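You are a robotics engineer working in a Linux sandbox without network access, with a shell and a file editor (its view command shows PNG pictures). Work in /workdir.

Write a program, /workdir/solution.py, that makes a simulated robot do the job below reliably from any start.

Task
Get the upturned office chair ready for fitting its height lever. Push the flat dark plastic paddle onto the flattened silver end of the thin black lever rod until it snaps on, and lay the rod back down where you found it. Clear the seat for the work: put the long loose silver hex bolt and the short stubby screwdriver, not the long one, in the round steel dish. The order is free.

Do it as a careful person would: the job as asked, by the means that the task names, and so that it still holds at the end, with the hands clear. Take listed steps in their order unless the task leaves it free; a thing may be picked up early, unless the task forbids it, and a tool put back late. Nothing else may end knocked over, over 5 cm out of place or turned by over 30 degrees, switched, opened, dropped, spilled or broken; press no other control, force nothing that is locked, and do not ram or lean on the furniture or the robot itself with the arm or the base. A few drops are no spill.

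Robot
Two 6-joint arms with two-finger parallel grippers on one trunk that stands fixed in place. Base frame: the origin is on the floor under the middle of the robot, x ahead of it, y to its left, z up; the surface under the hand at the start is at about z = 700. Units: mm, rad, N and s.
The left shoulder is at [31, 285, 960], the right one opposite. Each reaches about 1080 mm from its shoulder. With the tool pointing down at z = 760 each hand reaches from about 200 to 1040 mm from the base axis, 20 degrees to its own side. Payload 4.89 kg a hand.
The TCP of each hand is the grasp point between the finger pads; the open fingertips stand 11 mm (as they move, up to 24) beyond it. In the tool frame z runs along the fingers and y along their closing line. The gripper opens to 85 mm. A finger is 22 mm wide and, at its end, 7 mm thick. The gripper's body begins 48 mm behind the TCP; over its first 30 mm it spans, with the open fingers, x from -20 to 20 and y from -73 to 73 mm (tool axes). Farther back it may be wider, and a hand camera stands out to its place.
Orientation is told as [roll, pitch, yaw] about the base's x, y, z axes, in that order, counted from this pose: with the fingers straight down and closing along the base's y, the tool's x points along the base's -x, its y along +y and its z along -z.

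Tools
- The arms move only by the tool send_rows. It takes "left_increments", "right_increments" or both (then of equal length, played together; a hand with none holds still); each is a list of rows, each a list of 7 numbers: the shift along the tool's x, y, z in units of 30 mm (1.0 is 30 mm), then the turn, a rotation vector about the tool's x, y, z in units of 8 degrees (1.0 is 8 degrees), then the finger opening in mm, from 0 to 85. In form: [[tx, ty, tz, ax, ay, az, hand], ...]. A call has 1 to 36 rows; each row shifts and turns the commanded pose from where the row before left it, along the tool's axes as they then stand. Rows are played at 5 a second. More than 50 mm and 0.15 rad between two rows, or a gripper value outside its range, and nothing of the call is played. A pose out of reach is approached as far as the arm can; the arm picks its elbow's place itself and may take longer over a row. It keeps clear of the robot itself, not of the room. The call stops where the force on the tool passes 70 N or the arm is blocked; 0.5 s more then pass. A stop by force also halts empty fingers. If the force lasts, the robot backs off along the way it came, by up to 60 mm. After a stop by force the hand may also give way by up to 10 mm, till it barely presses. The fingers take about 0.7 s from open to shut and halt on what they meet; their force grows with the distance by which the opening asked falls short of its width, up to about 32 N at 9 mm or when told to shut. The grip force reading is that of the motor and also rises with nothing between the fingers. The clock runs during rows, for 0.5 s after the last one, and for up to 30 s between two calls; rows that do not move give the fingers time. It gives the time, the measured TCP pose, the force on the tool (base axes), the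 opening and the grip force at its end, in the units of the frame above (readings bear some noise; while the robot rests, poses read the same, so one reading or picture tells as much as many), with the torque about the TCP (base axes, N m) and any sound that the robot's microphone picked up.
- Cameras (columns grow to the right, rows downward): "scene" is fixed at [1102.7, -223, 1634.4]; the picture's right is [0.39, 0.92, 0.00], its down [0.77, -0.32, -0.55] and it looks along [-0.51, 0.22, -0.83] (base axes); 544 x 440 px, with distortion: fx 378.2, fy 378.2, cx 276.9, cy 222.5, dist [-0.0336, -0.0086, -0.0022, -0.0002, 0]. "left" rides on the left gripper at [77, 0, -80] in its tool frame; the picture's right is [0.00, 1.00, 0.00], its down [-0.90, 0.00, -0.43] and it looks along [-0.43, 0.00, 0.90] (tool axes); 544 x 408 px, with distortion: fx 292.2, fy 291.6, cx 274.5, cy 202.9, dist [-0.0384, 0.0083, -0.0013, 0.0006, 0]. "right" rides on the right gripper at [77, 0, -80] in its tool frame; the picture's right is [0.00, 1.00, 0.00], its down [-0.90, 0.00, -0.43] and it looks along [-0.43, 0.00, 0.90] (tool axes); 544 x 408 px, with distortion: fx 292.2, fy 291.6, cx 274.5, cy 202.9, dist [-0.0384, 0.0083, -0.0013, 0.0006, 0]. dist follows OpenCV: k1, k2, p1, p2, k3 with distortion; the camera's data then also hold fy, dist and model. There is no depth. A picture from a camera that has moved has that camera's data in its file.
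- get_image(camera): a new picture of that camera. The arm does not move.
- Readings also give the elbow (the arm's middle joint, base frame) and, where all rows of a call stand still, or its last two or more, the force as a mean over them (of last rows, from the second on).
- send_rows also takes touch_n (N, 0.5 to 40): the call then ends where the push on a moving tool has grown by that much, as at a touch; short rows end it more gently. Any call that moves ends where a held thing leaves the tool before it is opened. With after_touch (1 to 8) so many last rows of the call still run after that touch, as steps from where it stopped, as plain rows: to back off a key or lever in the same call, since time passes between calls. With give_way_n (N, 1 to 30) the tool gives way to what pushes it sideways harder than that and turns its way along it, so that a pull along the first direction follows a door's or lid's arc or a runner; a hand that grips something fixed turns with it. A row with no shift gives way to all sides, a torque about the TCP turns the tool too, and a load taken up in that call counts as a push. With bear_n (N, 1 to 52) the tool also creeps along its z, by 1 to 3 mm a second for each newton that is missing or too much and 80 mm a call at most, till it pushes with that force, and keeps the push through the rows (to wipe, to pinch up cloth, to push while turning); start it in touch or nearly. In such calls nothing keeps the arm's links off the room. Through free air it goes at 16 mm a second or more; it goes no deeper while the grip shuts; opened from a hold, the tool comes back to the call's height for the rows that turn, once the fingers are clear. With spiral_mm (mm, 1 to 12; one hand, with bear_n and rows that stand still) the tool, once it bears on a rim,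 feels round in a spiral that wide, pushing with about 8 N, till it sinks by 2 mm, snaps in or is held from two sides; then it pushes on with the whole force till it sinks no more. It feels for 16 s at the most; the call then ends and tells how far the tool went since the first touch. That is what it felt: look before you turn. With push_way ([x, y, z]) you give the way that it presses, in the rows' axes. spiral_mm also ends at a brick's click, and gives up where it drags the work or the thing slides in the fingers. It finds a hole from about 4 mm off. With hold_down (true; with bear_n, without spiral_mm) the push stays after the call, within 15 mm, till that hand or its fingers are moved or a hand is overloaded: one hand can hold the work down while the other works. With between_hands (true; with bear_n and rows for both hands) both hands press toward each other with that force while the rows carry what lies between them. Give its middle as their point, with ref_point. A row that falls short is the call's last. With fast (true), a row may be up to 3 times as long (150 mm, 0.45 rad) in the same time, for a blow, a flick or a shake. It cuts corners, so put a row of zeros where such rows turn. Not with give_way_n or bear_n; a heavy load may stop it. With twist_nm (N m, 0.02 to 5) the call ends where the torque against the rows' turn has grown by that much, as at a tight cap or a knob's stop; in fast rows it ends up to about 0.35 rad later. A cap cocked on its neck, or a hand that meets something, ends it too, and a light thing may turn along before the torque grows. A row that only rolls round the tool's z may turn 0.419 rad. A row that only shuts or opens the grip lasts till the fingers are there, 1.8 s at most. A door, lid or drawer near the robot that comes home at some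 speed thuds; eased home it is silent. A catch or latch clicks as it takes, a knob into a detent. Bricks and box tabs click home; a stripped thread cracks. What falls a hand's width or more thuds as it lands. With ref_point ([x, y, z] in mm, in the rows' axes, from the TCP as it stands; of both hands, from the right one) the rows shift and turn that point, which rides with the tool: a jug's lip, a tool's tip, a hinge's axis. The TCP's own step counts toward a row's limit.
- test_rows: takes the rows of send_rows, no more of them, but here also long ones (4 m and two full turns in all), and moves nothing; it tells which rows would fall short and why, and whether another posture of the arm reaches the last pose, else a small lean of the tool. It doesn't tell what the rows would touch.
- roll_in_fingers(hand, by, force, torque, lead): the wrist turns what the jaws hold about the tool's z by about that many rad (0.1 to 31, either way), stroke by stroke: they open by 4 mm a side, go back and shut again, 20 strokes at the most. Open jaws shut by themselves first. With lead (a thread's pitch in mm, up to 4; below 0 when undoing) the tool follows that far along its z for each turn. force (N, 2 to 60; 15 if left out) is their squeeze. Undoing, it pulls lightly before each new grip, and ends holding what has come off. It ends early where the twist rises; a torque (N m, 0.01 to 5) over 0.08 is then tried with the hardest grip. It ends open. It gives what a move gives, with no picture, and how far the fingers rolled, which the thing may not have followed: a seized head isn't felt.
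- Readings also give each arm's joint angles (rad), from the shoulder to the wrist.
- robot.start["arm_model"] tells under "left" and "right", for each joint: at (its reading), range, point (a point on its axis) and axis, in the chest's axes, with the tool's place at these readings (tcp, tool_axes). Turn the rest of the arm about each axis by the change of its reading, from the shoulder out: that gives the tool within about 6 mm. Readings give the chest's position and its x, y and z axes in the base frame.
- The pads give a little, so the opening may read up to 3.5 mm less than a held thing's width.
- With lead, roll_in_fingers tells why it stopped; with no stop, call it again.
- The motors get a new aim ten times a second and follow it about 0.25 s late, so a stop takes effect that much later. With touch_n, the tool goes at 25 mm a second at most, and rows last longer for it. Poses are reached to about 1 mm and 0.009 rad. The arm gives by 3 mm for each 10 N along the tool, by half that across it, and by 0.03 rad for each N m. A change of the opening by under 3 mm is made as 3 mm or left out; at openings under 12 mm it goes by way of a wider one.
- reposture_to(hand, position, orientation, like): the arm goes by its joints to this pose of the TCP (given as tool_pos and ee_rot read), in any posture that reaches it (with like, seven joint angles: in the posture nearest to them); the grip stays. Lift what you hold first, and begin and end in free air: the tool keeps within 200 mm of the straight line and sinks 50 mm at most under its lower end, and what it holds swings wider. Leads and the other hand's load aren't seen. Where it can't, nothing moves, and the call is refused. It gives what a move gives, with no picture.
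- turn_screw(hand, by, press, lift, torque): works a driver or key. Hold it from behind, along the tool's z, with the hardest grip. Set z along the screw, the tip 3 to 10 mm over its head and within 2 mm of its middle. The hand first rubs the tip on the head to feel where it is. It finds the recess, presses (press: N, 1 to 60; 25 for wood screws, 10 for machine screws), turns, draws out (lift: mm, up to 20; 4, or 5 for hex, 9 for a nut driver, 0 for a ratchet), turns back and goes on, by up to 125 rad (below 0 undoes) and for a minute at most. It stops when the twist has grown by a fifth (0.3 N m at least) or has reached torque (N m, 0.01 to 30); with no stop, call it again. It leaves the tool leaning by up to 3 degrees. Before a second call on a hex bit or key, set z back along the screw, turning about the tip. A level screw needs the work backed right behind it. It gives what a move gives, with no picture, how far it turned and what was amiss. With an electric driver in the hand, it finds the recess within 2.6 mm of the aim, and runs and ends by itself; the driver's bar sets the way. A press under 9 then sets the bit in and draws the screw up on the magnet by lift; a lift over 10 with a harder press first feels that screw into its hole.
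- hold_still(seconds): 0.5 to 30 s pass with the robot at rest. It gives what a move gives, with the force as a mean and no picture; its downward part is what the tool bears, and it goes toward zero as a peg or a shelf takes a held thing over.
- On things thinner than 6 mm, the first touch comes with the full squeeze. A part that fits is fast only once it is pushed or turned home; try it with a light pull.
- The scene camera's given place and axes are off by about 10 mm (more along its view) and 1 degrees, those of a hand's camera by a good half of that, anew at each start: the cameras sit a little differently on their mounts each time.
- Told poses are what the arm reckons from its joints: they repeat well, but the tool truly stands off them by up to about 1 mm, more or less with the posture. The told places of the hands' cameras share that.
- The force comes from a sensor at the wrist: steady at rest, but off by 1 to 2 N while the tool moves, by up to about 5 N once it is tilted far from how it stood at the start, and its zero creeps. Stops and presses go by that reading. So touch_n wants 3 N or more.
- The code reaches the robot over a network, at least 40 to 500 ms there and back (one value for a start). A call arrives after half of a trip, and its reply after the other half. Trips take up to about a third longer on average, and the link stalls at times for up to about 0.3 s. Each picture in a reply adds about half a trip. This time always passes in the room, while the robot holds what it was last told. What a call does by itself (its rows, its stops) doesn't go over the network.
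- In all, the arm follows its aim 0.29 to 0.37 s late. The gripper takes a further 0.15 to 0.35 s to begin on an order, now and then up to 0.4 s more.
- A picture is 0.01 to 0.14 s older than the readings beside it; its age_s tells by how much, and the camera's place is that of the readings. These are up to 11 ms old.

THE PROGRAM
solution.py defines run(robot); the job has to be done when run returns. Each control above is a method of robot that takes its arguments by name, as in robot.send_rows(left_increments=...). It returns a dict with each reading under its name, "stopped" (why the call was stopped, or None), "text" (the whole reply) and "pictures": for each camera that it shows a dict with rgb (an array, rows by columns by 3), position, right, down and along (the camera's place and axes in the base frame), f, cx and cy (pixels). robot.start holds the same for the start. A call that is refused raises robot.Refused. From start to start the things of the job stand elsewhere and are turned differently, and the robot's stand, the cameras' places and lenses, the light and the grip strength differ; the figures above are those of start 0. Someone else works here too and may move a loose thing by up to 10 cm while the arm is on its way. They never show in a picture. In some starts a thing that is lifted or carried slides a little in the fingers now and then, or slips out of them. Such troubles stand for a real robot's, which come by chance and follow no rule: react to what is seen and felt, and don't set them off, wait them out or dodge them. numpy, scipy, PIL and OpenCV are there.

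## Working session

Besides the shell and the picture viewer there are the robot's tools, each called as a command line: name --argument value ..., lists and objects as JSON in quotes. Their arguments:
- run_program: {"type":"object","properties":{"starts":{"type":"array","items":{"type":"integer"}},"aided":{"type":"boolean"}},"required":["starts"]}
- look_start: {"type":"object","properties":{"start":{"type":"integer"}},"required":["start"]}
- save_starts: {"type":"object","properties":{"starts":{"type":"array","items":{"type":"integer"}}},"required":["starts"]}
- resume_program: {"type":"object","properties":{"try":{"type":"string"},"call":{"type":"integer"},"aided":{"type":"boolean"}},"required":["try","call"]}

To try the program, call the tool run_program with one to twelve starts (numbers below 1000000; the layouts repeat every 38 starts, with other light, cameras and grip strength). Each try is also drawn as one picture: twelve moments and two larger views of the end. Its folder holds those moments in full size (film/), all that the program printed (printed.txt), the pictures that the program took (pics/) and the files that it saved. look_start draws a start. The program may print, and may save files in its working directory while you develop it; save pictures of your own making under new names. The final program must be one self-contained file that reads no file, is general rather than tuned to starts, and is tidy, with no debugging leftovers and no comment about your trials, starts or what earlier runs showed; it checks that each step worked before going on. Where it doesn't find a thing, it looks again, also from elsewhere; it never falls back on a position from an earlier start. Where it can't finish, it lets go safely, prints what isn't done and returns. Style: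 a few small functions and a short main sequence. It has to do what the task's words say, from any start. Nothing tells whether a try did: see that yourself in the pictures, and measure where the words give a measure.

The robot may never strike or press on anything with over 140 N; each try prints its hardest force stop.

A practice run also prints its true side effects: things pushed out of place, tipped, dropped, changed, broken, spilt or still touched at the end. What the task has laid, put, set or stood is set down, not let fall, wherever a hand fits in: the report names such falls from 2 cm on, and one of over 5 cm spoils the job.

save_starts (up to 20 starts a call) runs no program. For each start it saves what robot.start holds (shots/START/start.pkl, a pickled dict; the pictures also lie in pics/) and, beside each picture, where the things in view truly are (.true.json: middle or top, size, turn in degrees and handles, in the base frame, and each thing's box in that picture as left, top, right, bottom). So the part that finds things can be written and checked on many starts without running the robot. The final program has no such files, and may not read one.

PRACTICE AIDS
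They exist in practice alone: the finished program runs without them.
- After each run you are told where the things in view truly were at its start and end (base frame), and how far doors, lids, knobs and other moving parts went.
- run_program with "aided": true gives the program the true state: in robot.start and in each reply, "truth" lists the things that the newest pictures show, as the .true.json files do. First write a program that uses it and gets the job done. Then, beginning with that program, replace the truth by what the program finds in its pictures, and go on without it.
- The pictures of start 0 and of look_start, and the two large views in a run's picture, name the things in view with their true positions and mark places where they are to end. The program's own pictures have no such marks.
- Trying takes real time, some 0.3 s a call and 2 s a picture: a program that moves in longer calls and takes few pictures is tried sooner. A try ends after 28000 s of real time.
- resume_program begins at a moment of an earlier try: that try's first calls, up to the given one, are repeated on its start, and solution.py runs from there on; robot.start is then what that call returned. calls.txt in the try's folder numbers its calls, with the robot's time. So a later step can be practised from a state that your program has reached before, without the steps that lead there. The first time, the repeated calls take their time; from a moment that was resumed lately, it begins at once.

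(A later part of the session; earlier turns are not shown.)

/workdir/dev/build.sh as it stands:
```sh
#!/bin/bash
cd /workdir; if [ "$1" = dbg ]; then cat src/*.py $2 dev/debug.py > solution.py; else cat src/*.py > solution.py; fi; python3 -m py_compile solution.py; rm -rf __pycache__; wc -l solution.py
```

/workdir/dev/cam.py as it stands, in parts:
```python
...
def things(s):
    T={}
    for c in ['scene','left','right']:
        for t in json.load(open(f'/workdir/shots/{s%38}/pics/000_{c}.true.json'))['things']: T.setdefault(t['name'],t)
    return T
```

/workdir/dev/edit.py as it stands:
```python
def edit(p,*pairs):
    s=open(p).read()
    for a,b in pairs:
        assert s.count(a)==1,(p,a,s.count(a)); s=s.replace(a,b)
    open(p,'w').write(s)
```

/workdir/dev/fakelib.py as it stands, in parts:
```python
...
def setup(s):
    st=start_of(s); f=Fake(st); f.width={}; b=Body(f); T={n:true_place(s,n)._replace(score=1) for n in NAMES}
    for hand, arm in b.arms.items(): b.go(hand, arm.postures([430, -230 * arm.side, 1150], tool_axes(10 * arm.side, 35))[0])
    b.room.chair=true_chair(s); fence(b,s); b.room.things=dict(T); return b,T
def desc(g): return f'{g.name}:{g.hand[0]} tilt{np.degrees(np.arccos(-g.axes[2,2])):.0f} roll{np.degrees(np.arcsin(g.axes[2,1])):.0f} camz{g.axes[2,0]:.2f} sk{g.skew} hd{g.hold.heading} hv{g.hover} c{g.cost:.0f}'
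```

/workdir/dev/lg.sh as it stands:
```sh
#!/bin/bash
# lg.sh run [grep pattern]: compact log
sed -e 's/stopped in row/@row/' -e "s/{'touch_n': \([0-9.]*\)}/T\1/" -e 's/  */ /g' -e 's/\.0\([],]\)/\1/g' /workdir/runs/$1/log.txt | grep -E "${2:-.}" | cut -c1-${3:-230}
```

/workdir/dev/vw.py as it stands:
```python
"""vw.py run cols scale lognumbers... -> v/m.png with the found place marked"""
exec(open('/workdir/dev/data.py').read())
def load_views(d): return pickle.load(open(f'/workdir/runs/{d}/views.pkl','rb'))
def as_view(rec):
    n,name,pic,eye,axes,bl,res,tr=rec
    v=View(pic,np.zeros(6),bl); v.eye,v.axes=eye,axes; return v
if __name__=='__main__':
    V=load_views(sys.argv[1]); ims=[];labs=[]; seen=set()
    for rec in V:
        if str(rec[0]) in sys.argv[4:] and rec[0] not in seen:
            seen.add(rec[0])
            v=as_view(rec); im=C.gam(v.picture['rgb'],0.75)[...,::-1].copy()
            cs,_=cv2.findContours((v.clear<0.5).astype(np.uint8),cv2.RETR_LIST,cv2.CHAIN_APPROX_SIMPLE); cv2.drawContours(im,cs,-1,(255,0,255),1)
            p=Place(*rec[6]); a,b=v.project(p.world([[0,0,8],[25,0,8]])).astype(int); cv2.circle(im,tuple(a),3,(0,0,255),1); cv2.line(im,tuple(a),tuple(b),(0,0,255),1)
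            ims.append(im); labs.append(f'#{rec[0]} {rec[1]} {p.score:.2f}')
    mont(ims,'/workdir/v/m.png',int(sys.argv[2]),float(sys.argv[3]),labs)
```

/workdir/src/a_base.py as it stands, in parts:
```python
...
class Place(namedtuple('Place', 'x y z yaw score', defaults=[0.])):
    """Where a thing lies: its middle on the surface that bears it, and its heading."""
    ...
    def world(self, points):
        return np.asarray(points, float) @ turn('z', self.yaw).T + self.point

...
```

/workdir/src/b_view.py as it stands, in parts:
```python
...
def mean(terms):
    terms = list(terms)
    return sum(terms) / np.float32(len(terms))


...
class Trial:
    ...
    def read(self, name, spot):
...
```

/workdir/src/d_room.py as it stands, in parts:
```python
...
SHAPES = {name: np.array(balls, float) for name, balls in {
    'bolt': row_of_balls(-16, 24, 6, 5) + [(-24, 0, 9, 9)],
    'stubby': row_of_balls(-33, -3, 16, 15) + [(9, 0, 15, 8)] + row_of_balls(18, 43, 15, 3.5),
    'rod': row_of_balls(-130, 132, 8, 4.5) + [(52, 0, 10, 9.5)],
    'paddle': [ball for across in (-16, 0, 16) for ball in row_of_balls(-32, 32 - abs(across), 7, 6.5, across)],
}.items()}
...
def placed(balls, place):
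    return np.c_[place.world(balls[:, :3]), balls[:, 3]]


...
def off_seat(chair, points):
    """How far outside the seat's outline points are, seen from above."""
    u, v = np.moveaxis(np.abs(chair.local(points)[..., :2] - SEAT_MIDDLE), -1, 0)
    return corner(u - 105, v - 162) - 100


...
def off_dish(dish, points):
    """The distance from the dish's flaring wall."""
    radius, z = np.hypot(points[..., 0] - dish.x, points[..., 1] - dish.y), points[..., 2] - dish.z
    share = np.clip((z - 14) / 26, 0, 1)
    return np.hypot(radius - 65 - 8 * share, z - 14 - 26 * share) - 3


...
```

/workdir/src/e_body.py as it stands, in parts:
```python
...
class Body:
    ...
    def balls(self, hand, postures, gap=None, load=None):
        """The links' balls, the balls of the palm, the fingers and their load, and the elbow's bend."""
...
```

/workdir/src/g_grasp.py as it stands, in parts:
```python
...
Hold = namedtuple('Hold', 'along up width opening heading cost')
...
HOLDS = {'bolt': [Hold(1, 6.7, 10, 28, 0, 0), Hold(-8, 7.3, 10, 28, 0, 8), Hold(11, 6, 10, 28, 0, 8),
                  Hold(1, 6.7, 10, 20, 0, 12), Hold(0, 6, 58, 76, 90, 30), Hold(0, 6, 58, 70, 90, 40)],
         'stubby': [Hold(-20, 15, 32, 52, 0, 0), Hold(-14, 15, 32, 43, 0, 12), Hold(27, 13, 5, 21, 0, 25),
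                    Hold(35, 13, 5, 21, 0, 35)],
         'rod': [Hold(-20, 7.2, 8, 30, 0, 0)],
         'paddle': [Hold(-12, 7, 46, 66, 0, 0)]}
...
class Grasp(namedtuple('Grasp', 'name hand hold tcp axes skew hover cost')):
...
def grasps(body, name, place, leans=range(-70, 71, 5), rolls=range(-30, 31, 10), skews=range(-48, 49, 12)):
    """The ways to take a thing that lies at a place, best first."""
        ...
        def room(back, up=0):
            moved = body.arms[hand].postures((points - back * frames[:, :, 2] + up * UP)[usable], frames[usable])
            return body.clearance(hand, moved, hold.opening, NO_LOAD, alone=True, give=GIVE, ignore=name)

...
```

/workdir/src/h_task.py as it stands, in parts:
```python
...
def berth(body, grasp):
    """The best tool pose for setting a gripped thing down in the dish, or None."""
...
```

run_program --starts '[135,136,137,138,139,140,141,142,143,144,145,146]'

```text
start 135: the program ran to its end; ended at 341 s after 142 calls; force stops 0; side effects: none; picture: runs/029_start135/film.png
truly, at the start (base frame, mm): height lever rod middle [536.0, -74.0, 708.0], turned -90.0 degrees; hex bolt middle [917.0, 282.0, 779.0], turned -5.0 degrees; steel parts dish middle [566.0, 377.0, 721.0], turned 10.0 degrees; stubby screwdriver middle [1005.0, 23.0, 786.0], turned 71.0 degrees; castor middle [843.0, 240.0, 1229.0], turned -90.0 degrees; third castor wheel middle [843.0, 237.0, 1245.0], turned to -0.0 degrees (shut 0.0, open 360.0); lever paddle middle [591.0, -250.0, 707.0], turned -90.0 degrees; worn castor middle [941.0, -74.0, 1229.0], turned -90.0 degrees
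truly, at the end (base frame, mm): height lever rod middle [536.0, -74.0, 708.0], turned -90.0 degrees; hex bolt middle [584.0, 371.0, 723.0], turned 44.0 degrees; steel parts dish middle [566.0, 377.0, 721.0], turned 10.0 degrees; stubby screwdriver middle [553.0, 378.0, 730.0], turned 30.0 degrees
truly, parts that move: third castor wheel turns from 0 (shut) to 360 (open) degrees: -0 at the start, -0 to -0 on the way, -0 at the end; tool drawer slides from 0 (shut) to 330 (open) mm: 0 at the start, 0 to 0 on the way, 0 at the end; worn castor wheel turns from 0 (shut) to 360 (open) degrees: -0 at the start, -0 to -0 on the way, -0 at the end; tilt tension knob turns from 0 (shut) to 2160 (open) degrees: 720 at the start, 720 to 720 on the way, 720 at the end; gas lift socket turns from 0 (shut) to 12 (open) degrees: -0 at the start, -0 to -0 on the way, -0 at the end; lever keeper screw turns from 0 (shut) to 1080 (open) degrees: 0 at the start, 0 to 0 on the way, 0 at the end; keeper tab washer turns from 0 (shut) to 180 (open) degrees: -0 at the start, -0 to -0 on the way, -0 at the end; gas lift column slides from 0 (shut) to 100 (open) mm: 69.2 at the start, 69.2 to 69.4 on the way, 69.4 at the end

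start 136: the program ran to its end; ended at 578 s after 247 calls; force stops 0; side effects: none; picture: runs/029_start136/film.png
truly, at the start (base frame, mm): height lever rod middle [536.0, -124.0, 708.0], turned -90.0 degrees; hex bolt middle [1002.0, -103.0, 779.0], turned -35.0 degrees; steel parts dish middle [658.0, 17.0, 721.0], turned -44.0 degrees; stubby screwdriver middle [970.0, 15.0, 786.0], turned -40.0 degrees; lever paddle middle [591.0, -300.0, 707.0], turned -90.0 degrees; castor middle [843.0, 190.0, 1229.0], turned -90.0 degrees; third castor wheel middle [843.0, 187.0, 1245.0], turned to -0.0 degrees (shut 0.0, open 360.0); sponge middle [745.0, -410.0, 716.0]
truly, at the end (base frame, mm): height lever rod middle [538.0, -124.0, 708.0], turned -90.0 degrees; hex bolt middle [677.0, 17.0, 723.0], turned -61.0 degrees; steel parts dish middle [658.0, 17.0, 721.0], turned -44.0 degrees; stubby screwdriver middle [646.0, 5.0, 730.0], turned 89.0 degrees
truly, parts that move: third castor wheel turns from 0 (shut) to 360 (open) degrees: -0 at the start, -0 to -0 on the way, 0 at the end; tool drawer slides from 0 (shut) to 330 (open) mm: 0 at the start, 0 to 0 on the way, 0 at the end; worn castor wheel turns from 0 (shut) to 360 (open) degrees: -0 at the start, -0 to -0 on the way, 0 at the end; tilt tension knob turns from 0 (shut) to 2160 (open) degrees: 720 at the start, 720 to 720 on the way, 720 at the end; gas lift socket turns from 0 (shut) to 12 (open) degrees: -0 at the start, -0 to -0 on the way, -0 at the end; lever keeper screw turns from 0 (shut) to 1080 (open) degrees: 0 at the start, 0 to 0 on the way, 0 at the end; keeper tab washer turns from 0 (shut) to 180 (open) degrees: -0 at the start, -0 to -0 on the way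, -0 at the end; five-star base turns from 0 (shut) to 360 (open) degrees: -0 at the start, -0 to -0 on the way, -0 at the end

start 137: the program ran to its end; ended at 406 s after 168 calls; force stops 0; side effects: none; picture: runs/029_start137/film.png
truly, at the start (base frame, mm): height lever rod middle [536.0, -24.0, 708.0], turned -90.0 degrees; hex bolt middle [1011.0, 223.0, 779.0], turned -143.0 degrees; steel parts dish middle [600.0, 232.0, 721.0], turned -66.0 degrees; stubby screwdriver middle [988.0, 18.0, 786.0], turned 84.0 degrees; castor middle [843.0, 290.0, 1229.0], turned -90.0 degrees; third castor wheel middle [843.0, 287.0, 1245.0], turned to -0.0 degrees (shut 0.0, open 360.0); lever paddle middle [591.0, -200.0, 707.0], turned -90.0 degrees; sponge middle [745.0, -310.0, 716.0]
truly, at the end (base frame, mm): height lever rod middle [537.0, -24.0, 708.0], turned -91.0 degrees; hex bolt middle [611.0, 235.0, 723.0], turned -165.0 degrees; steel parts dish middle [600.0, 232.0, 721.0], turned -66.0 degrees; stubby screwdriver middle [623.0, 209.0, 730.0], turned 47.0 degrees
truly, parts that move: third castor wheel turns from 0 (shut) to 360 (open) degrees: -0 at the start, -0 to -0 on the way, 0 at the end; tool drawer slides from 0 (shut) to 330 (open) mm: 0 at the start, 0 to 0 on the way, 0 at the end; worn castor wheel turns from 0 (shut) to 360 (open) degrees: -0 at the start, -0 to -0 on the way, 0 at the end; tilt tension knob turns from 0 (shut) to 2160 (open) degrees: 720 at the start, 720 to 720 on the way, 720 at the end; gas lift socket turns from 0 (shut) to 12 (open) degrees: -0 at the start, -0 to -0 on the way, -0 at the end; gas lift column slides from 0 (shut) to 100 (open) mm: 69.2 at the start, 69.2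 to 69.4 on the way, 69.4 at the end; lever keeper screw turns from 0 (shut) to 1080 (open) degrees: 0 at the start, 0 to 0 on the way, 0 at the end; keeper tab washer turns from 0 (shut) to 180 (open) degrees: -0 at the start, -0 to -0 on the way, -0 at the end

start 138: the program ran to its end; ended at 430 s after 160 calls; force stops 0; side effects: none; picture: runs/029_start138/film.png
truly, at the start (base frame, mm): height lever rod middle [536.0, -124.0, 708.0], turned -90.0 degrees; hex bolt middle [895.0, 230.0, 779.0], turned -27.0 degrees; steel parts dish middle [668.0, 110.0, 721.0], turned 9.0 degrees; stubby screwdriver middle [976.0, -11.0, 786.0], turned -169.0 degrees; worn castor middle [941.0, -124.0, 1229.0], turned -90.0 degrees; lever paddle middle [591.0, -300.0, 707.0], turned -90.0 degrees; worn castor wheel middle [941.0, -127.0, 1245.0], turned to -0.0 degrees (shut 0.0, open 360.0); sponge middle [745.0, -410.0, 716.0]; castor middle [843.0, 190.0, 1229.0], turned -90.0 degrees; third castor wheel middle [843.0, 187.0, 1245.0], turned to -0.0 degrees (shut 0.0, open 360.0); cross-head screwdriver middle [1003.0, -294.0, 711.0], turned -22.0 degrees
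truly, at the end (base frame, mm): height lever rod middle [537.0, -126.0, 708.0], turned -90.0 degrees; hex bolt middle [687.0, 118.0, 723.0], turned -31.0 degrees; steel parts dish middle [668.0, 110.0, 721.0], turned 9.0 degrees; stubby screwdriver middle [652.0, 112.0, 730.0], turned 120.0 degrees
truly, parts that move: worn castor wheel turns from 0 (shut) to 360 (open) degrees: -0 at the start, -0 to -0 on the way, -0 at the end; third castor wheel turns from 0 (shut) to 360 (open) degrees: -0 at the start, -0 to -0 on the way, -0 at the end; tool drawer slides from 0 (shut) to 330 (open) mm: 0 at the start, 0 to 0 on the way, 0 at the end; tilt tension knob turns from 0 (shut) to 2160 (open) degrees: 720 at the start, 720 to 720 on the way, 720 at the end; gas lift socket turns from 0 (shut) to 12 (open) degrees: -0 at the start, -0 to -0 on the way, -0 at the end; gas lift column slides from 0 (shut) to 100 (open) mm: 69.2 at the start, 69.2 to 69.4 on the way, 69.4 at the end; lever keeper screw turns from 0 (shut) to 1080 (open) degrees: 0 at the start, 0 to 0 on the way, 0 at the end; keeper tab washer turns from 0 (shut) to 180 (open) degrees: -0 at the start, -0 to -0 on the way, -0 at the end

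start 139: the program ran to its end; ended at 474 s after 199 calls; force stops 0; side effects: none; picture: runs/029_start139/film.png
truly, at the start (base frame, mm): height lever rod middle [436.0, -74.0, 708.0], turned -90.0 degrees; hex bolt middle [850.0, 170.0, 779.0], turned -177.0 degrees; steel parts dish middle [497.0, 281.0, 721.0], turned -21.0 degrees; stubby screwdriver middle [1011.0, -11.0, 786.0], turned -75.0 degrees; castor middle [743.0, 240.0, 1229.0], turned -90.0 degrees; third castor wheel middle [743.0, 237.0, 1245.0], turned to -0.0 degrees (shut 0.0, open 360.0); worn castor middle [841.0, -74.0, 1229.0], turned -90.0 degrees; worn castor wheel middle [841.0, -77.0, 1245.0], turned to -0.0 degrees (shut 0.0, open 360.0); lever paddle middle [491.0, -250.0, 707.0], turned -90.0 degrees; near left plate screw middle [907.0, 246.0, 767.0], turned -75.0 degrees; tilt tension knob middle [985.0, 247.0, 864.0], turned to 720.0 degrees (shut 0.0, open 2160.0); sponge middle [645.0, -360.0, 716.0]; gas lift column middle [1008.0, 165.0, 1090.0], slid to 69.2 (shut 0.0, open 100.0); gas lift socket middle [1000.0, 193.0, 849.0], turned to -0.0 degrees (shut 0.0, open 12.0)
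truly, at the end (base frame, mm): height lever rod middle [436.0, -74.0, 708.0], turned -91.0 degrees; hex bolt middle [516.0, 277.0, 723.0], turned -137.0 degrees; steel parts dish middle [497.0, 281.0, 721.0], turned -21.0 degrees; stubby screwdriver middle [483.0, 281.0, 730.0], turned -104.0 degrees; castor middle [743.0, 240.0, 1229.0], turned -90.0 degrees; third castor wheel middle [743.0, 237.0, 1245.0], turned to -0.0 degrees (shut 0.0, open 360.0)
truly, parts that move: third castor wheel turns from 0 (shut) to 360 (open) degrees: -0 at the start, -0 to -0 on the way, -0 at the end; worn castor wheel turns from 0 (shut) to 360 (open) degrees: -0 at the start, -0 to -0 on the way, 0 at the end; tilt tension knob turns from 0 (shut) to 2160 (open) degrees: 720 at the start, 720 to 720 on the way, 720 at the end; gas lift column slides from 0 (shut) to 100 (open) mm: 69.2 at the start, 69.2 to 69.4 on the way, 69.4 at the end; gas lift socket turns from 0 (shut) to 12 (open) degrees: -0 at the start, -0 to -0 on the way, -0 at the end; tool drawer slides from 0 (shut) to 330 (open) mm: 0 at the start, 0 to 0 on the way, 0 at the end; keeper tab washer turns from 0 (shut) to 180 (open) degrees: -0 at the start, -0 to -0 on the way, -0 at the end; lever keeper screw turns from 0 (shut) to 1080 (open) degrees: 0 at the start, 0 to 0 on the way, 0 at the end

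start 140: the program ran to its end; ended at 1517 s after 635 calls; force stops 0; side effects: none; picture: runs/029_start140/film.png
truly, at the start (base frame, mm): height lever rod middle [468.0, -8.0, 708.0], turned -135.0 degrees; hex bolt middle [1026.0, -40.0, 779.0], turned -102.0 degrees; steel parts dish middle [763.0, 322.0, 721.0], turned 42.0 degrees; stubby screwdriver middle [980.0, -403.0, 786.0], turned -33.0 degrees; worn castor middle [755.0, -293.0, 1229.0], turned -135.0 degrees; worn castor wheel middle [753.0, -296.0, 1245.0], turned to -0.0 degrees (shut 0.0, open 360.0); gas lift column middle [1042.0, -243.0, 1090.0], slid to 69.2 (shut 0.0, open 100.0); five-star base middle [1042.0, -243.0, 1168.0], turned to -0.0 degrees (shut 0.0, open 360.0); cross-head screwdriver middle [678.0, -457.0, 711.0], turned -67.0 degrees; third castor wheel middle [905.0, -4.0, 1245.0], turned to -0.0 degrees (shut 0.0, open 360.0); castor middle [907.0, -1.0, 1229.0], turned -135.0 degrees; near right plate screw middle [929.0, -288.0, 767.0], turned -120.0 degrees; castor middle [986.0, -528.0, 1229.0], turned -135.0 degrees; first castor wheel middle [983.0, -531.0, 1245.0], turned to -0.0 degrees (shut 0.0, open 360.0); gas lift socket middle [1056.0, -217.0, 849.0], turned to -0.0 degrees (shut 0.0, open 12.0); sponge middle [414.0, -357.0, 716.0]
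truly, at the end (base frame, mm): height lever rod middle [464.0, -4.0, 708.0], turned -135.0 degrees; hex bolt middle [927.0, 47.0, 709.0], turned -152.0 degrees; steel parts dish middle [763.0, 322.0, 721.0], turned 42.0 degrees; stubby screwdriver middle [763.0, 320.0, 730.0], turned 60.0 degrees; spray bottle trigger middle [161.0, -608.0, 925.0], turned to -0.0 degrees (shut 0.0, open 20.0); worn castor wheel middle [753.0, -296.0, 1245.0], turned to 0.0 degrees (shut 0.0, open 360.0); worn castor middle [755.0, -293.0, 1229.0], turned -135.0 degrees
truly, parts that move: worn castor wheel turns from 0 (shut) to 360 (open) degrees: -0 at the start, -0 to -0 on the way, 0 at the end; gas lift column slides from 0 (shut) to 100 (open) mm: 69.2 at the start, 69.2 to 69.4 on the way, 69.4 at the end; five-star base turns from 0 (shut) to 360 (open) degrees: -0 at the start, -0 to -0 on the way, 0 at the end; third castor wheel turns from 0 (shut) to 360 (open) degrees: -0 at the start, -0 to -0 on the way, 0 at the end; first castor wheel turns from 0 (shut) to 360 (open) degrees: -0 at the start, -0 to -0 on the way, 0 at the end; gas lift socket turns from 0 (shut) to 12 (open) degrees: -0 at the start, -0 to -0 on the way, -0 at the end; spray bottle trigger turns from 0 (shut) to 20 (open) degrees: -0 at the start, -0 to -0 on the way, -0 at the end; tool drawer slides from 0 (shut) to 330 (open) mm: 0 at the start, 0 to 0 on the way, 0 at the end

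start 141: the program ran to its end; ended at 320 s after 155 calls; force stops 0; side effects: none; picture: runs/029_start141/film.png
truly, at the start (base frame, mm): height lever rod middle [536.0, -24.0, 708.0], turned -90.0 degrees; hex bolt middle [1035.0, 21.0, 779.0], turned -64.0 degrees; steel parts dish middle [529.0, 95.0, 721.0], turned -99.0 degrees; stubby screwdriver middle [994.0, 174.0, 786.0], turned 106.0 degrees; castor middle [843.0, 290.0, 1229.0], turned -90.0 degrees; third castor wheel middle [843.0, 287.0, 1245.0], turned to -0.0 degrees (shut 0.0, open 360.0); lever paddle middle [591.0, -200.0, 707.0], turned -90.0 degrees; sponge middle [745.0, -310.0, 716.0]; worn castor middle [941.0, -24.0, 1229.0], turned -90.0 degrees; worn castor wheel middle [941.0, -27.0, 1245.0], turned to -0.0 degrees (shut 0.0, open 360.0)
truly, at the end (base frame, mm): height lever rod middle [538.0, -25.0, 708.0], turned -90.0 degrees; hex bolt middle [547.0, 86.0, 723.0], turned -91.0 degrees; steel parts dish middle [529.0, 95.0, 721.0], turned -99.0 degrees; stubby screwdriver middle [513.0, 102.0, 730.0], turned 60.0 degrees
truly, parts that move: third castor wheel turns from 0 (shut) to 360 (open) degrees: -0 at the start, -0 to -0 on the way, -0 at the end; worn castor wheel turns from 0 (shut) to 360 (open) degrees: -0 at the start, -0 to -0 on the way, -0 at the end; tool drawer slides from 0 (shut) to 330 (open) mm: 0 at the start, 0 to 0 on the way, 0 at the end; parts drawer slides from 0 (shut) to 330 (open) mm: 0 at the start, 0 to 0 on the way, 0 at the end; lever keeper screw turns from 0 (shut) to 1080 (open) degrees: 0 at the start, 0 to 0 on the way, 0 at the end; tilt tension knob turns from 0 (shut) to 2160 (open) degrees: 720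 at the start, 720 to 720 on the way, 720 at the end; gas lift socket turns from 0 (shut) to 12 (open) degrees: -0 at the start, -0 to -0 on the way, -0 at the end; gas lift column slides from 0 (shut) to 100 (open) mm: 69.2 at the start, 69.2 to 69.4 on the way, 69.4 at the end

start 142: the program ran to its end; ended at 411 s after 185 calls; force stops 0; side effects: none; picture: runs/029_start142/film.png
truly, at the start (base frame, mm): height lever rod middle [536.0, -124.0, 708.0], turned -90.0 degrees; hex bolt middle [896.0, 155.0, 779.0], turned -57.0 degrees; steel parts dish middle [637.0, 52.0, 721.0], turned 93.0 degrees; stubby screwdriver middle [1024.0, -93.0, 786.0], turned -115.0 degrees; lever paddle middle [591.0, -300.0, 707.0], turned -90.0 degrees; sponge middle [745.0, -410.0, 716.0]; castor middle [843.0, 190.0, 1229.0], turned -90.0 degrees; third castor wheel middle [843.0, 187.0, 1245.0], turned to -0.0 degrees (shut 0.0, open 360.0); cross-head screwdriver middle [1003.0, -294.0, 711.0], turned -22.0 degrees
truly, at the end (base frame, mm): height lever rod middle [536.0, -125.0, 708.0], turned -90.0 degrees; hex bolt middle [655.0, 47.0, 721.0], turned -79.0 degrees; steel parts dish middle [637.0, 52.0, 721.0], turned 93.0 degrees; stubby screwdriver middle [632.0, 56.0, 730.0], turned 1.0 degrees
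truly, parts that move: third castor wheel turns from 0 (shut) to 360 (open) degrees: -0 at the start, -0 to -0 on the way, -0 at the end; tool drawer slides from 0 (shut) to 330 (open) mm: 0 at the start, 0 to 0 on the way, 0 at the end; worn castor wheel turns from 0 (shut) to 360 (open) degrees: -0 at the start, -0 to -0 on the way, 0 at the end; tilt tension knob turns from 0 (shut) to 2160 (open) degrees: 720 at the start, 720 to 720 on the way, 720 at the end; gas lift socket turns from 0 (shut) to 12 (open) degrees: -0 at the start, -0 to -0 on the way, -0 at the end; gas lift column slides from 0 (shut) to 100 (open) mm: 69.2 at the start, 69.2 to 69.4 on the way, 69.4 at the end; lever keeper screw turns from 0 (shut) to 1080 (open) degrees: 0 at the start, 0 to 0 on the way, 0 at the end; keeper tab washer turns from 0 (shut) to 180 (open) degrees: -0 at the start, -0 to -0 on the way, -0 at the end

start 143: the program ran to its end; ended at 340 s after 147 calls; force stops 0; side effects: none; picture: runs/029_start143/film.png
truly, at the start (base frame, mm): height lever rod middle [586.0, -24.0, 708.0], turned -90.0 degrees; hex bolt middle [1000.0, 296.0, 779.0], turned 42.0 degrees; steel parts dish middle [685.0, 371.0, 721.0], turned -35.0 degrees; stubby screwdriver middle [1080.0, 155.0, 786.0], turned 5.0 degrees; castor middle [893.0, 290.0, 1229.0], turned -90.0 degrees; third castor wheel middle [893.0, 287.0, 1245.0], turned to -0.0 degrees (shut 0.0, open 360.0); lever paddle middle [641.0, -200.0, 707.0], turned -90.0 degrees
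truly, at the end (base frame, mm): height lever rod middle [587.0, -24.0, 708.0], turned -90.0 degrees; hex bolt middle [706.0, 370.0, 723.0], turned 58.0 degrees; steel parts dish middle [685.0, 371.0, 721.0], turned -35.0 degrees; stubby screwdriver middle [671.0, 378.0, 730.0], turned 31.0 degrees
truly, parts that move: third castor wheel turns from 0 (shut) to 360 (open) degrees: -0 at the start, -0 to -0 on the way, -0 at the end; tool drawer slides from 0 (shut) to 330 (open) mm: 0 at the start, 0 to 0 on the way, 0 at the end; worn castor wheel turns from 0 (shut) to 360 (open) degrees: 0 at the start, 0 to 0 on the way, -0 at the end; tilt tension knob turns from 0 (shut) to 2160 (open) degrees: 720 at the start, 720 to 720 on the way, 720 at the end; gas lift socket turns from 0 (shut) to 12 (open) degrees: -0 at the start, -0 to -0 on the way, -0 at the end; lever keeper screw turns from 0 (shut) to 1080 (open) degrees: 0 at the start, 0 to 0 on the way, 0 at the end; keeper tab washer turns from 0 (shut) to 180 (open) degrees: -0 at the start, -0 to -0 on the way, -0 at the end; gas lift column slides from 0 (shut) to 100 (open) mm: 69.2 at the start, 69.2 to 69.4 on the way, 69.4 at the end

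start 144: the program ran to its end; ended at 463 s after 198 calls; force stops 0; side effects: none; picture: runs/029_start144/film.png
truly, at the start (base frame, mm): height lever rod middle [586.0, -24.0, 708.0], turned -90.0 degrees; hex bolt middle [1035.0, 25.0, 779.0], turned -104.0 degrees; steel parts dish middle [573.0, 263.0, 721.0], turned 149.0 degrees; stubby screwdriver middle [984.0, 352.0, 786.0], turned 77.0 degrees; lever paddle middle [641.0, -200.0, 707.0], turned -90.0 degrees; sponge middle [795.0, -310.0, 716.0]; castor middle [893.0, 290.0, 1229.0], turned -90.0 degrees; third castor wheel middle [893.0, 287.0, 1245.0], turned to -0.0 degrees (shut 0.0, open 360.0)
truly, at the end (base frame, mm): height lever rod middle [583.0, -24.0, 708.0], turned -89.0 degrees; hex bolt middle [587.0, 258.0, 723.0], turned -122.0 degrees; steel parts dish middle [573.0, 263.0, 721.0], turned 149.0 degrees; stubby screwdriver middle [567.0, 276.0, 730.0], turned 30.0 degrees
truly, parts that move: third castor wheel turns from 0 (shut) to 360 (open) degrees: -0 at the start, -0 to -0 on the way, -0 at the end; tool drawer slides from 0 (shut) to 330 (open) mm: 0 at the start, 0 to 0 on the way, 0 at the end; worn castor wheel turns from 0 (shut) to 360 (open) degrees: -0 at the start, -0 to -0 on the way, -0 at the end; tilt tension knob turns from 0 (shut) to 2160 (open) degrees: 720 at the start, 720 to 720 on the way, 720 at the end; gas lift socket turns from 0 (shut) to 12 (open) degrees: -0 at the start, -0 to -0 on the way, -0 at the end; lever keeper screw turns from 0 (shut) to 1080 (open) degrees: 0 at the start, 0 to 0 on the way, 0 at the end; keeper tab washer turns from 0 (shut) to 180 (open) degrees: -0 at the start, -0 to -0 on the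 way, -0 at the end; five-star base turns from 0 (shut) to 360 (open) degrees: -0 at the start, -0 to -0 on the way, -0 at the end

start 145: the program ran to its end; ended at 295 s after 143 calls; force stops 0; side effects: none; picture: runs/029_start145/film.png
truly, at the start (base frame, mm): height lever rod middle [486.0, -74.0, 708.0], turned -90.0 degrees; hex bolt middle [955.0, -41.0, 779.0], turned 34.0 degrees; steel parts dish middle [582.0, 153.0, 721.0], turned 159.0 degrees; stubby screwdriver middle [939.0, 119.0, 786.0], turned -65.0 degrees; castor middle [793.0, 240.0, 1229.0], turned -90.0 degrees; third castor wheel middle [793.0, 237.0, 1245.0], turned to -0.0 degrees (shut 0.0, open 360.0); sponge middle [695.0, -360.0, 716.0]; near left plate screw middle [957.0, 246.0, 767.0], turned -75.0 degrees; lever paddle middle [541.0, -250.0, 707.0], turned -90.0 degrees; tilt tension knob middle [1035.0, 247.0, 864.0], turned to 720.0 degrees (shut 0.0, open 2160.0); worn castor middle [891.0, -74.0, 1229.0], turned -90.0 degrees; worn castor wheel middle [891.0, -77.0, 1245.0], turned to -0.0 degrees (shut 0.0, open 360.0); cross-head screwdriver middle [953.0, -244.0, 711.0], turned -22.0 degrees; gas lift socket middle [1050.0, 193.0, 849.0], turned to -0.0 degrees (shut 0.0, open 12.0); lever keeper screw middle [1016.0, 136.0, 792.0], turned to 0.0 degrees (shut 0.0, open 1080.0); gas lift column middle [1058.0, 165.0, 1090.0], slid to 69.2 (shut 0.0, open 100.0)
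truly, at the end (base frame, mm): height lever rod middle [486.0, -74.0, 708.0], turned -90.0 degrees; hex bolt middle [603.0, 156.0, 723.0], turned 58.0 degrees; steel parts dish middle [582.0, 153.0, 721.0], turned 159.0 degrees; stubby screwdriver middle [565.0, 164.0, 730.0], turned -90.0 degrees
truly, parts that move: third castor wheel turns from 0 (shut) to 360 (open) degrees: -0 at the start, -0 to -0 on the way, -0 at the end; tilt tension knob turns from 0 (shut) to 2160 (open) degrees: 720 at the start, 720 to 720 on the way, 720 at the end; worn castor wheel turns from 0 (shut) to 360 (open) degrees: -0 at the start, -0 to -0 on the way, -0 at the end; gas lift socket turns from 0 (shut) to 12 (open) degrees: -0 at the start, -0 to -0 on the way, -0 at the end; lever keeper screw turns from 0 (shut) to 1080 (open) degrees: 0 at the start, 0 to 0 on the way, 0 at the end; gas lift column slides from 0 (shut) to 100 (open) mm: 69.2 at the start, 69.2 to 69.4 on the way, 69.4 at the end; tool drawer slides from 0 (shut) to 330 (open) mm: 0 at the start, 0 to 0 on the way, 0 at the end; keeper tab washer turns from 0 (shut) to 180 (open) degrees: -0 at the start, -0 to -0 on the way, -0 at the end

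start 146: the program ran to its end; ended at 568 s after 254 calls; force stops 0; side effects: none; picture: runs/029_start146/film.png
truly, at the start (base frame, mm): height lever rod middle [586.0, -124.0, 708.0], turned -90.0 degrees; hex bolt middle [1054.0, -107.0, 779.0], turned -155.0 degrees; steel parts dish middle [747.0, 58.0, 721.0], turned -92.0 degrees; stubby screwdriver middle [975.0, 153.0, 786.0], turned -160.0 degrees; lever paddle middle [641.0, -300.0, 707.0], turned -90.0 degrees; tool drawer middle [667.0, 64.0, 591.0], slid to 0.0 (shut 0.0, open 330.0); castor middle [893.0, 190.0, 1229.0], turned -90.0 degrees; third castor wheel middle [893.0, 187.0, 1245.0], turned to -0.0 degrees (shut 0.0, open 360.0)
truly, at the end (base frame, mm): height lever rod middle [590.0, -124.0, 708.0], turned -91.0 degrees; hex bolt middle [764.0, 52.0, 723.0], turned -137.0 degrees; steel parts dish middle [747.0, 58.0, 721.0], turned -92.0 degrees; stubby screwdriver middle [734.0, 63.0, 730.0], turned -105.0 degrees
truly, parts that move: tool drawer slides from 0 (shut) to 330 (open) mm: 0 at the start, 0 to 0 on the way, 0 at the end; third castor wheel turns from 0 (shut) to 360 (open) degrees: -0 at the start, -0 to -0 on the way, -0 at the end; worn castor wheel turns from 0 (shut) to 360 (open) degrees: -0 at the start, -0 to -0 on the way, -0 at the end; tilt tension knob turns from 0 (shut) to 2160 (open) degrees: 720 at the start, 720 to 720 on the way, 720 at the end; gas lift socket turns from 0 (shut) to 12 (open) degrees: -0 at the start, -0 to -0 on the way, -0 at the end; gas lift column slides from 0 (shut) to 100 (open) mm: 69.2 at the start, 69.2 to 69.4 on the way, 69.4 at the end; lever keeper screw turns from 0 (shut) to 1080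 (open) degrees: 0 at the start, 0 to 0 on the way, 0 at the end; keeper tab washer turns from 0 (shut) to 180 (open) degrees: -0 at the start, -0 to -0 on the way, -0 at the end
```

```bash
cd /workdir; for d in runs/029_start*; do t=$(grep PRINT $d/log.txt | grep -v Done | cut -c16-70 | sort | uniq -c | tr -s ' ' | tr '\n' ';'); [ -n "$t" ] && echo ${d:5} $t; done; dev/lg.sh 029_start140 'sight bolt|PRINT|PICK|SET|RAKE|left the tool|still' 130 | head -70
```

```text
029_start136 2 the paddle did not go on.;
029_start137 1 the left hand did not arrive: stopped in row 7 (left ha;
029_start139 1 the paddle did not go on.;
029_start140 1 the bolt in the dish; 2 the bolt does not let the fingers by.; 1 the bolt does not sit between the fingers.; 2 the bolt lay where no hand could take it.; 4 the bolt lies out of reach.; 1 the right hand did not arrive: stopped in row 14 (right;
029_start142 1 the left hand did not arrive: stopped in row 11 (left h; 1 the left hand did not arrive: stopped in row 7 (left ha;
029_start144 1 the bolt does not sit between the fingers.; 1 the bolt lay where no hand could take it.;
029_start146 2 the paddle did not go on.;
 #26 sight bolt r280 (1023.3,-56.7,770 y72.2 s0.66) 
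 #26 sight bolt r280 (1026.2,-41.7,770 y-99.5 s0.95) 
 #38 sight bolt r130 (1100.7,-61.8,770 y-35.9 s0.60) 
 #42 sight bolt r130 (1116.2,-72.5,770 y-34.0 s0.85) 
 #46 sight bolt r130 (1115.6,-71.6,770 y-35.9 s0.88) 
#54 PICK rod right tilt0 roll0 sk0 (-20, 7.2, 8, 30, 0, 0.0) hv90 c1
 #56 still rod True 
#62 PICK paddle left tilt10 roll0 sk0 (-12, 7, 46, 66, 0, 0.0) hv90 c19
 #64 still paddle True 
#82 SET [453.2 5.9 726. ]
 #94 sight bolt r130 (1115.3,-71.6,770 y-35.6 s0.87) 
#94 RAKE bolt (1115.3,-71.6,770 y-35.6 s0.87) right 24 [1073.8 -83.6 953.2] [-53.1 -14.2 0. ]
#94 PICK lever right tilt30 roll0 sk0 (24, 9, 8, 30, 0, 15.0) hv90 c34
 #97 still lever True 
#110 SET [486.3 -27.5 728.2]
PRINT Trouble: the bolt lay where no hand could take it.
 #124 sight bolt r130 (1100.5,-78.5,770 y-68.5 s0.88) 
 #129 sight bolt r130 (1099.2,-78.8,770 y-67.7 s0.89) 
 #137 sight bolt r130 (1098.8,-78.2,770 y-68.2 s0.92) 
#137 RAKE bolt (1098.8,-78.2,770 y-68.2 s0.92) right 85 [999.2 -52.3 989.7] [-140.1 37.5 0. ]
#137 PICK lever right tilt45 roll0 sk0 (85, 11.5, 8, 30, 0, 35.0) hv90 c60
 #140 still lever True 
#153 SET [530.8 -72.3 726.6]
PRINT Trouble: the bolt lay where no hand could take it.
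 #168 sight bolt r130 (992.9,-57.5,770 y-95.1 s0.91) 
 #172 sight bolt r130 (992.8,-58.2,770 y-95.7 s0.92) 
#172 PICK bolt right tilt30 roll0 sk-24 (1, 6.7, 10, 35.2, 0, 0.0) hv45 c47
 #174 still bolt True 
 #179 t477 right 4r [990.5 -62.2 818.8] F [-1. -0.7 -0.8] gap 0.0 23.2 @row 4 (right hand): the held thing left the tool
PRINT Trouble: the bolt does not sit between the fingers.
 #190 sight bolt r130 (992.4,-58.7,770 y-118.7 s0.93) 
#190 PICK bolt right tilt30 roll0 sk0 (1, 6.7, 10, 28, 0, 0.018966277203420034) hv45 c26
 #193 still bolt True 
 #199 t532 right 23r [859.8 153.2 799.5] F [-1.2 -0.8 -0.6] gap 0.0 22.9 @row 14 (right hand): the held thing left the tool
PRINT Trouble: the right hand did not arrive: @row 14 (right hand): the held thing left the tool; the commanded pose is now the me
 #210 sight bolt r130 (927.8,46.3,700 y-145.6 s0.56) 
 #214 sight bolt r130 (927,45.9,700 y-147.5 s0.65) 
 #218 sight bolt r130 (926.7,46.6,700 y26.6 s0.70) 
 #226 sight bolt r130 (928.4,47.5,700 y-153.7 s0.66) 
 #230 sight bolt r130 (926.6,46.5,700 y29.7 s0.67) 
 #234 sight bolt r130 (927.6,46.5,700 y-152.4 s0.67) 
 #238 sight bolt r130 (925.9,46,700 y-147.8 s0.66) 
 #240 sight bolt r260 (926.9,46.6,700 y30.7 s0.72) 
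 #244 sight bolt r130 (927.3,46.3,700 y-153.8 s0.69) 
PRINT Trouble: the bolt lies out of reach.
 #251 sight bolt r130 (926.8,46.5,700 y26.3 s0.67) 
 #255 sight bolt r130 (920.5,42.7,700 y25.6 s0.68) 
 #259 sight bolt r130 (928.2,46.5,700 y-154.1 s0.69) 
 #263 sight bolt r130 (925.4,45.6,700 y28.2 s0.66) 
 #265 sight bolt r260 (929.9,47.5,700 y-153.4 s0.76) 
 #269 sight bolt r130 (927.5,46.7,700 y-152.9 s0.67) 
 #273 sight bolt r130 (925.8,45.9,700 y-148.1 s0.71) 
#273 PICK bolt right tilt60 roll0 sk-48 (11, 6, 10, 42.4, 0, 16.40007049666582) hv90 c172
 #276 still bolt True 
PRINT Trouble: the bolt does not let the fingers by.
 #289 sight bolt r130 (920.5,41.9,700 y27.0 s0.66) 
 #293 sight bolt r130 (917.4,39.4,700 y28.0 s0.50) 
 #295 sight bolt r260 (927,42.4,700 y25.7 s0.80) 
 #299 sight bolt r130 (919.4,40.6,700 y28.2 s0.66) 
 #303 sight bolt r130 (918.3,40.9,700 y29.8 s0.50) 
 #305 sight bolt r260 (1079.2,50.7,770 y-29.2 s0.66) 
 #307 sight bolt r260 (916.8,39.1,700 y27.5 s0.75) 
 #311 sight bolt r130 (926.9,45.6,700 y-149.6 s0.67) 
 #315 sight bolt r130 (909.5,36.4,700 y23.3 s0.45) 
 #317 sight bolt r260 (927.8,41.6,700 y25.8 s0.88) 
 #321 sight bolt r130 (920.3,41.8,700 y26.7 s0.65) 
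 #325 sight bolt r130 (917.3,40.9,700 y28.5 s0.49) 
 #329 sight bolt r260 (1274.3,-78,770 y-16.0 s0.59) 
 #331 sight bolt r260 (798,321.7,714 y-150.9 s0.58) 
 #334 sight bolt r260 (973.3,-407.4,770 y146.0 s0.57) 
```

```bash
cd /workdir; python3 dev/vw.py 029_start140 3 0.9 218 217 240 273 276 317 216 271; dev/lg.sh 029_start140 '#(19[3-9]|20[0-9]|27[4-9]|28[0-3]) ' 170; for r in 137 142; do dev/lg.sh 029_start$r 'sight (bolt|stubby) r130|PICK (b|s)|SET|left the tool' 130 | head -14; echo; done
```

```text
 #193 still bolt True 
 #197 t526 right 3r [990.8 -63.9 798.1] F [-0.6 -0.3 0.4] gap 9.6 28.8 
 #198 t528 right 4r [990.5 -63.9 817.7] F [-0.9 -0.9 -1.3] gap 9.6 29.3 
 #199 t532 right 23r [859.8 153.2 799.5] F [-1.2 -0.8 -0.6] gap 0.0 22.9 @row 14 (right hand): the held thing left the tool
#199 RECOVER
 #206 sight dish r130 (761.9,322.2,700 y0.0 s0.71) 
 #276 still bolt True 
 #279 t706 right 8r T6.0 [895.7 46.2 726.9] F [-2. 1.4 -1.3] gap 42.4 0.1 @row 8 (right hand): TOUCH
#279 RECOVER
 #40 sight bolt r130 (1013.1,224.7,770 y-138.1 s0.79) 
 #44 sight bolt r130 (1012.5,224.3,770 y-140.5 s0.86) 
#44 PICK bolt left tilt40 roll0 sk0 (1, 6.7, 10, 28, 0, 0.0) hv90 c25
#53 SET [604.6 232.6 741.3]
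 #63 sight bolt r130 (611.8,233.4,714 y-165.8 s0.91) 
 #67 sight stubby r130 (987.1,17.3,770 y84.2 s0.96) 
#67 PICK stubby right tilt51 roll-10 sk0 (-20, 15, 32, 52, 0, 0.0) hv90 c36
#77 SET [606.6 197.5 746.6]
 #86 sight stubby r130 (621.9,209,714 y46.5 s1.08) 
 #125 t314 left 10r [574.6 -41.6 756.1] F [ 1.4 0.4 -0.6] gap 0.0 21.0 @row 7 (left hand): the held thing left the tool
PRINT Trouble: the left hand did not arrive: @row 7 (left hand): the held thing left the tool; the commanded pose is now the measu
#147 SET [514.5 -23.7 726. ]
 #161 sight bolt r130 (611.8,234.5,714 y-162.3 s0.91) 
 #165 sight stubby r130 (624,208.2,714 y46.6 s1.04) 

 #38 sight bolt r130 (896.7,153.6,770 y-55.2 s0.92) 
#38 PICK bolt left tilt10 roll0 sk0 (1, 6.7, 10, 28, 0, 0.0) hv45 c20
 #47 t116 left 13r [711.7 78.9 791.9] F [ 0.6 -0.4 0.6] gap 0.0 26.3 @row 11 (left hand): the held thing left the tool
PRINT Trouble: the left hand did not arrive: @row 11 (left hand): the held thing left the tool; the commanded pose is now the meas
 #57 sight bolt r130 (747.1,80.2,700 y-84.2 s0.83) 
 #61 sight bolt r130 (748,78,700 y-85.7 s0.72) 
#61 PICK bolt left tilt0 roll0 sk0 (0, 6, 58, 76, 90, 30.0) hv90 c31
 #69 t157 left 7r [653.5 57.4 777.9] F [0.9 0. 0.7] gap 46.1 0.1 @row 7 (left hand): the held thing left the tool
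PRINT Trouble: the left hand did not arrive: @row 7 (left hand): the held thing left the tool; the commanded pose is now the measu
 #79 sight bolt r130 (651.1,42.8,714 y-67.9 s0.81) 
 #83 sight bolt r130 (652.1,42.4,714 y-70.8 s0.71) 
#83 PICK bolt left tilt0 roll0 sk0 (1, 6.7, 10, 28, 0, 0.0) hv90 c2
#92 SET [656.1 46.6 740. ]
 #102 sight bolt r130 (656.6,48.1,714 y-75.4 s0.98) 
```

View /workdir/v/m.png

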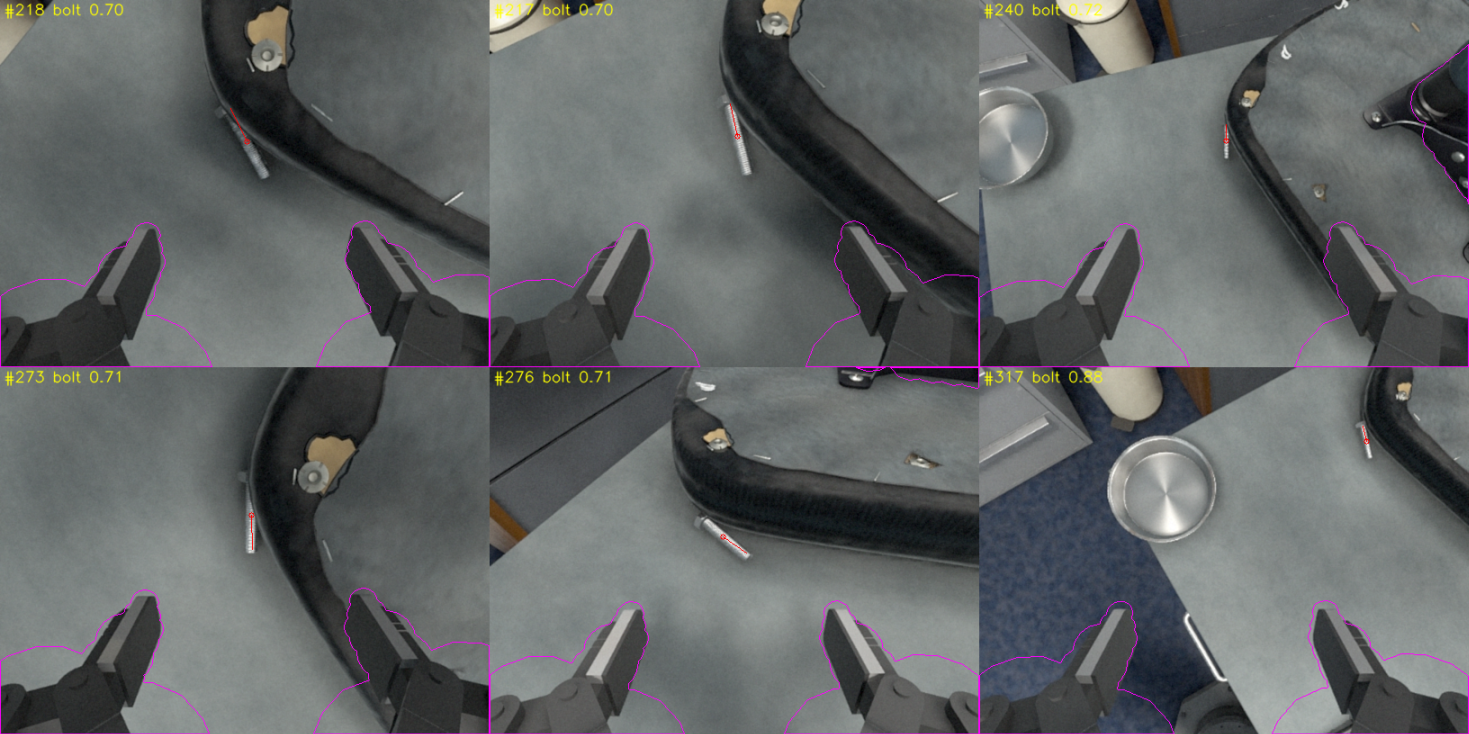

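```bash
cd /workdir; cat > dev/mc4.py <<'E'
exec(open('/workdir/dev/fakelib.py').read())
name=sys.argv[2]; rng=np.random.default_rng(int(sys.argv[1])); res=[]
if len(sys.argv)>3: HOLDS[name]=HOLDS[name]+eval(sys.argv[3])
b,T=setup(140%38)
if name=='bolt':
    p=Place(927,47,700,-152); print('off_seat',off_seat(b.room.chair,p.world([[-29,0,0],[0,0,0],[29,0,0]]))); b.room.things['bolt']=p
    for g in grasps(b,'bolt',p)[:3]: print(desc(g),g.hold.along)
for s in range(38):
    b,T=setup(s); chair=b.room.chair
    for k in range(2):
        b.room.things=dict(T)
        while True:
            t=rng.uniform(0,1); q=T[name].point*(1-t)+T['dish'].point*t+np.r_[rng.normal(0,20,2),0]
            p=Place(q[0],q[1],700,rng.uniform(-180,180)); balls=placed(SHAPES[name],p); m=(off_seat(chair,balls[:,:3])-balls[:,3]).min()
            if -8<m<15 and (off_dish(T['dish'],balls[:,:3])>balls[:,3]).all(): break
        b.room.things[name]=p
        gs=grasps(b,name,p); g=next((g for g in gs[:60] if berth(b,g)),None)
        res.append((s,m,g.cost if g else 999,g.hold.along if g else 0))
res=np.array(res); print(name,'none',np.mean(res[:,2]==999).round(2),'>120',np.mean(res[:,2]>120).round(2),'>80',np.mean(res[:,2]>80).round(2),Counter(res[:,3].tolist()))
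E
(python3 dev/mc4.py 1 bolt > /tmp/a.txt; python3 dev/mc4.py 1 stubby >> /tmp/a.txt) & python3 dev/mc4.py 1 bolt '[Hold(22,5.4,10,24,0,30),Hold(-25,8.5,17,32,0,30)]' > /tmp/b.txt; wait; cat /tmp/a.txt /tmp/b.txt
```

```text
off_seat [-1.53  8.34 23.42]
bolt:r tilt60 roll0 camz0.87 sk-48 hd0 hv90 c156 11
bolt:r tilt55 roll0 camz0.82 sk-48 hd0 hv90 c159 11
bolt none 0.12 >120 0.17 >80 0.28 Counter({0.0: 22, 1.0: 20, 11.0: 18, -8.0: 16})
stubby none 0.05 >120 0.12 >80 0.2 Counter({-20.0: 38, 27.0: 27, -14.0: 5, 0.0: 4, 35.0: 2})
off_seat [-1.53  8.34 23.42]
bolt:l tilt5 roll0 camz-0.09 sk-48 hd0 hv90 c145 22
bolt:l tilt10 roll0 camz-0.17 sk-48 hd0 hv90 c146 22
bolt:l tilt15 roll0 camz-0.26 sk-48 hd0 hv90 c153 22
bolt none 0.11 >120 0.14 >80 0.25 Counter({0.0: 21, 1.0: 20, 11.0: 16, -8.0: 8, -25.0: 8, 22.0: 3})
```

```bash
cd /workdir; python3 - <<'E'
exec(open('dev/edit.py').read())
edit('src/g_grasp.py',("""                  Hold(1, 6.7, 10, 20, 0, 12), Hold(0, 6, 58, 76, 90, 30), Hold(0, 6, 58, 70, 90, 40)],""",
"""                  Hold(1, 6.7, 10, 20, 0, 12), Hold(22, 5.4, 10, 24, 0, 45), Hold(-25, 8.5, 17, 32, 0, 45),
                  Hold(0, 6, 58, 76, 90, 30), Hold(0, 6, 58, 70, 90, 40)],"""))
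E
dev/build.sh dbg; sed -n 198,206p runs/029_start140/calls.txt
```

```text
1548 solution.py
198 528.1 s send_rows
199 532.1 s send_rows
200 533.7 s hold_still
201 535.5 s send_rows
202 538.0 s send_rows
203 540.2 s send_rows
204 546.3 s send_rows
205 551.2 s send_rows
206 551.4 s get_image
```

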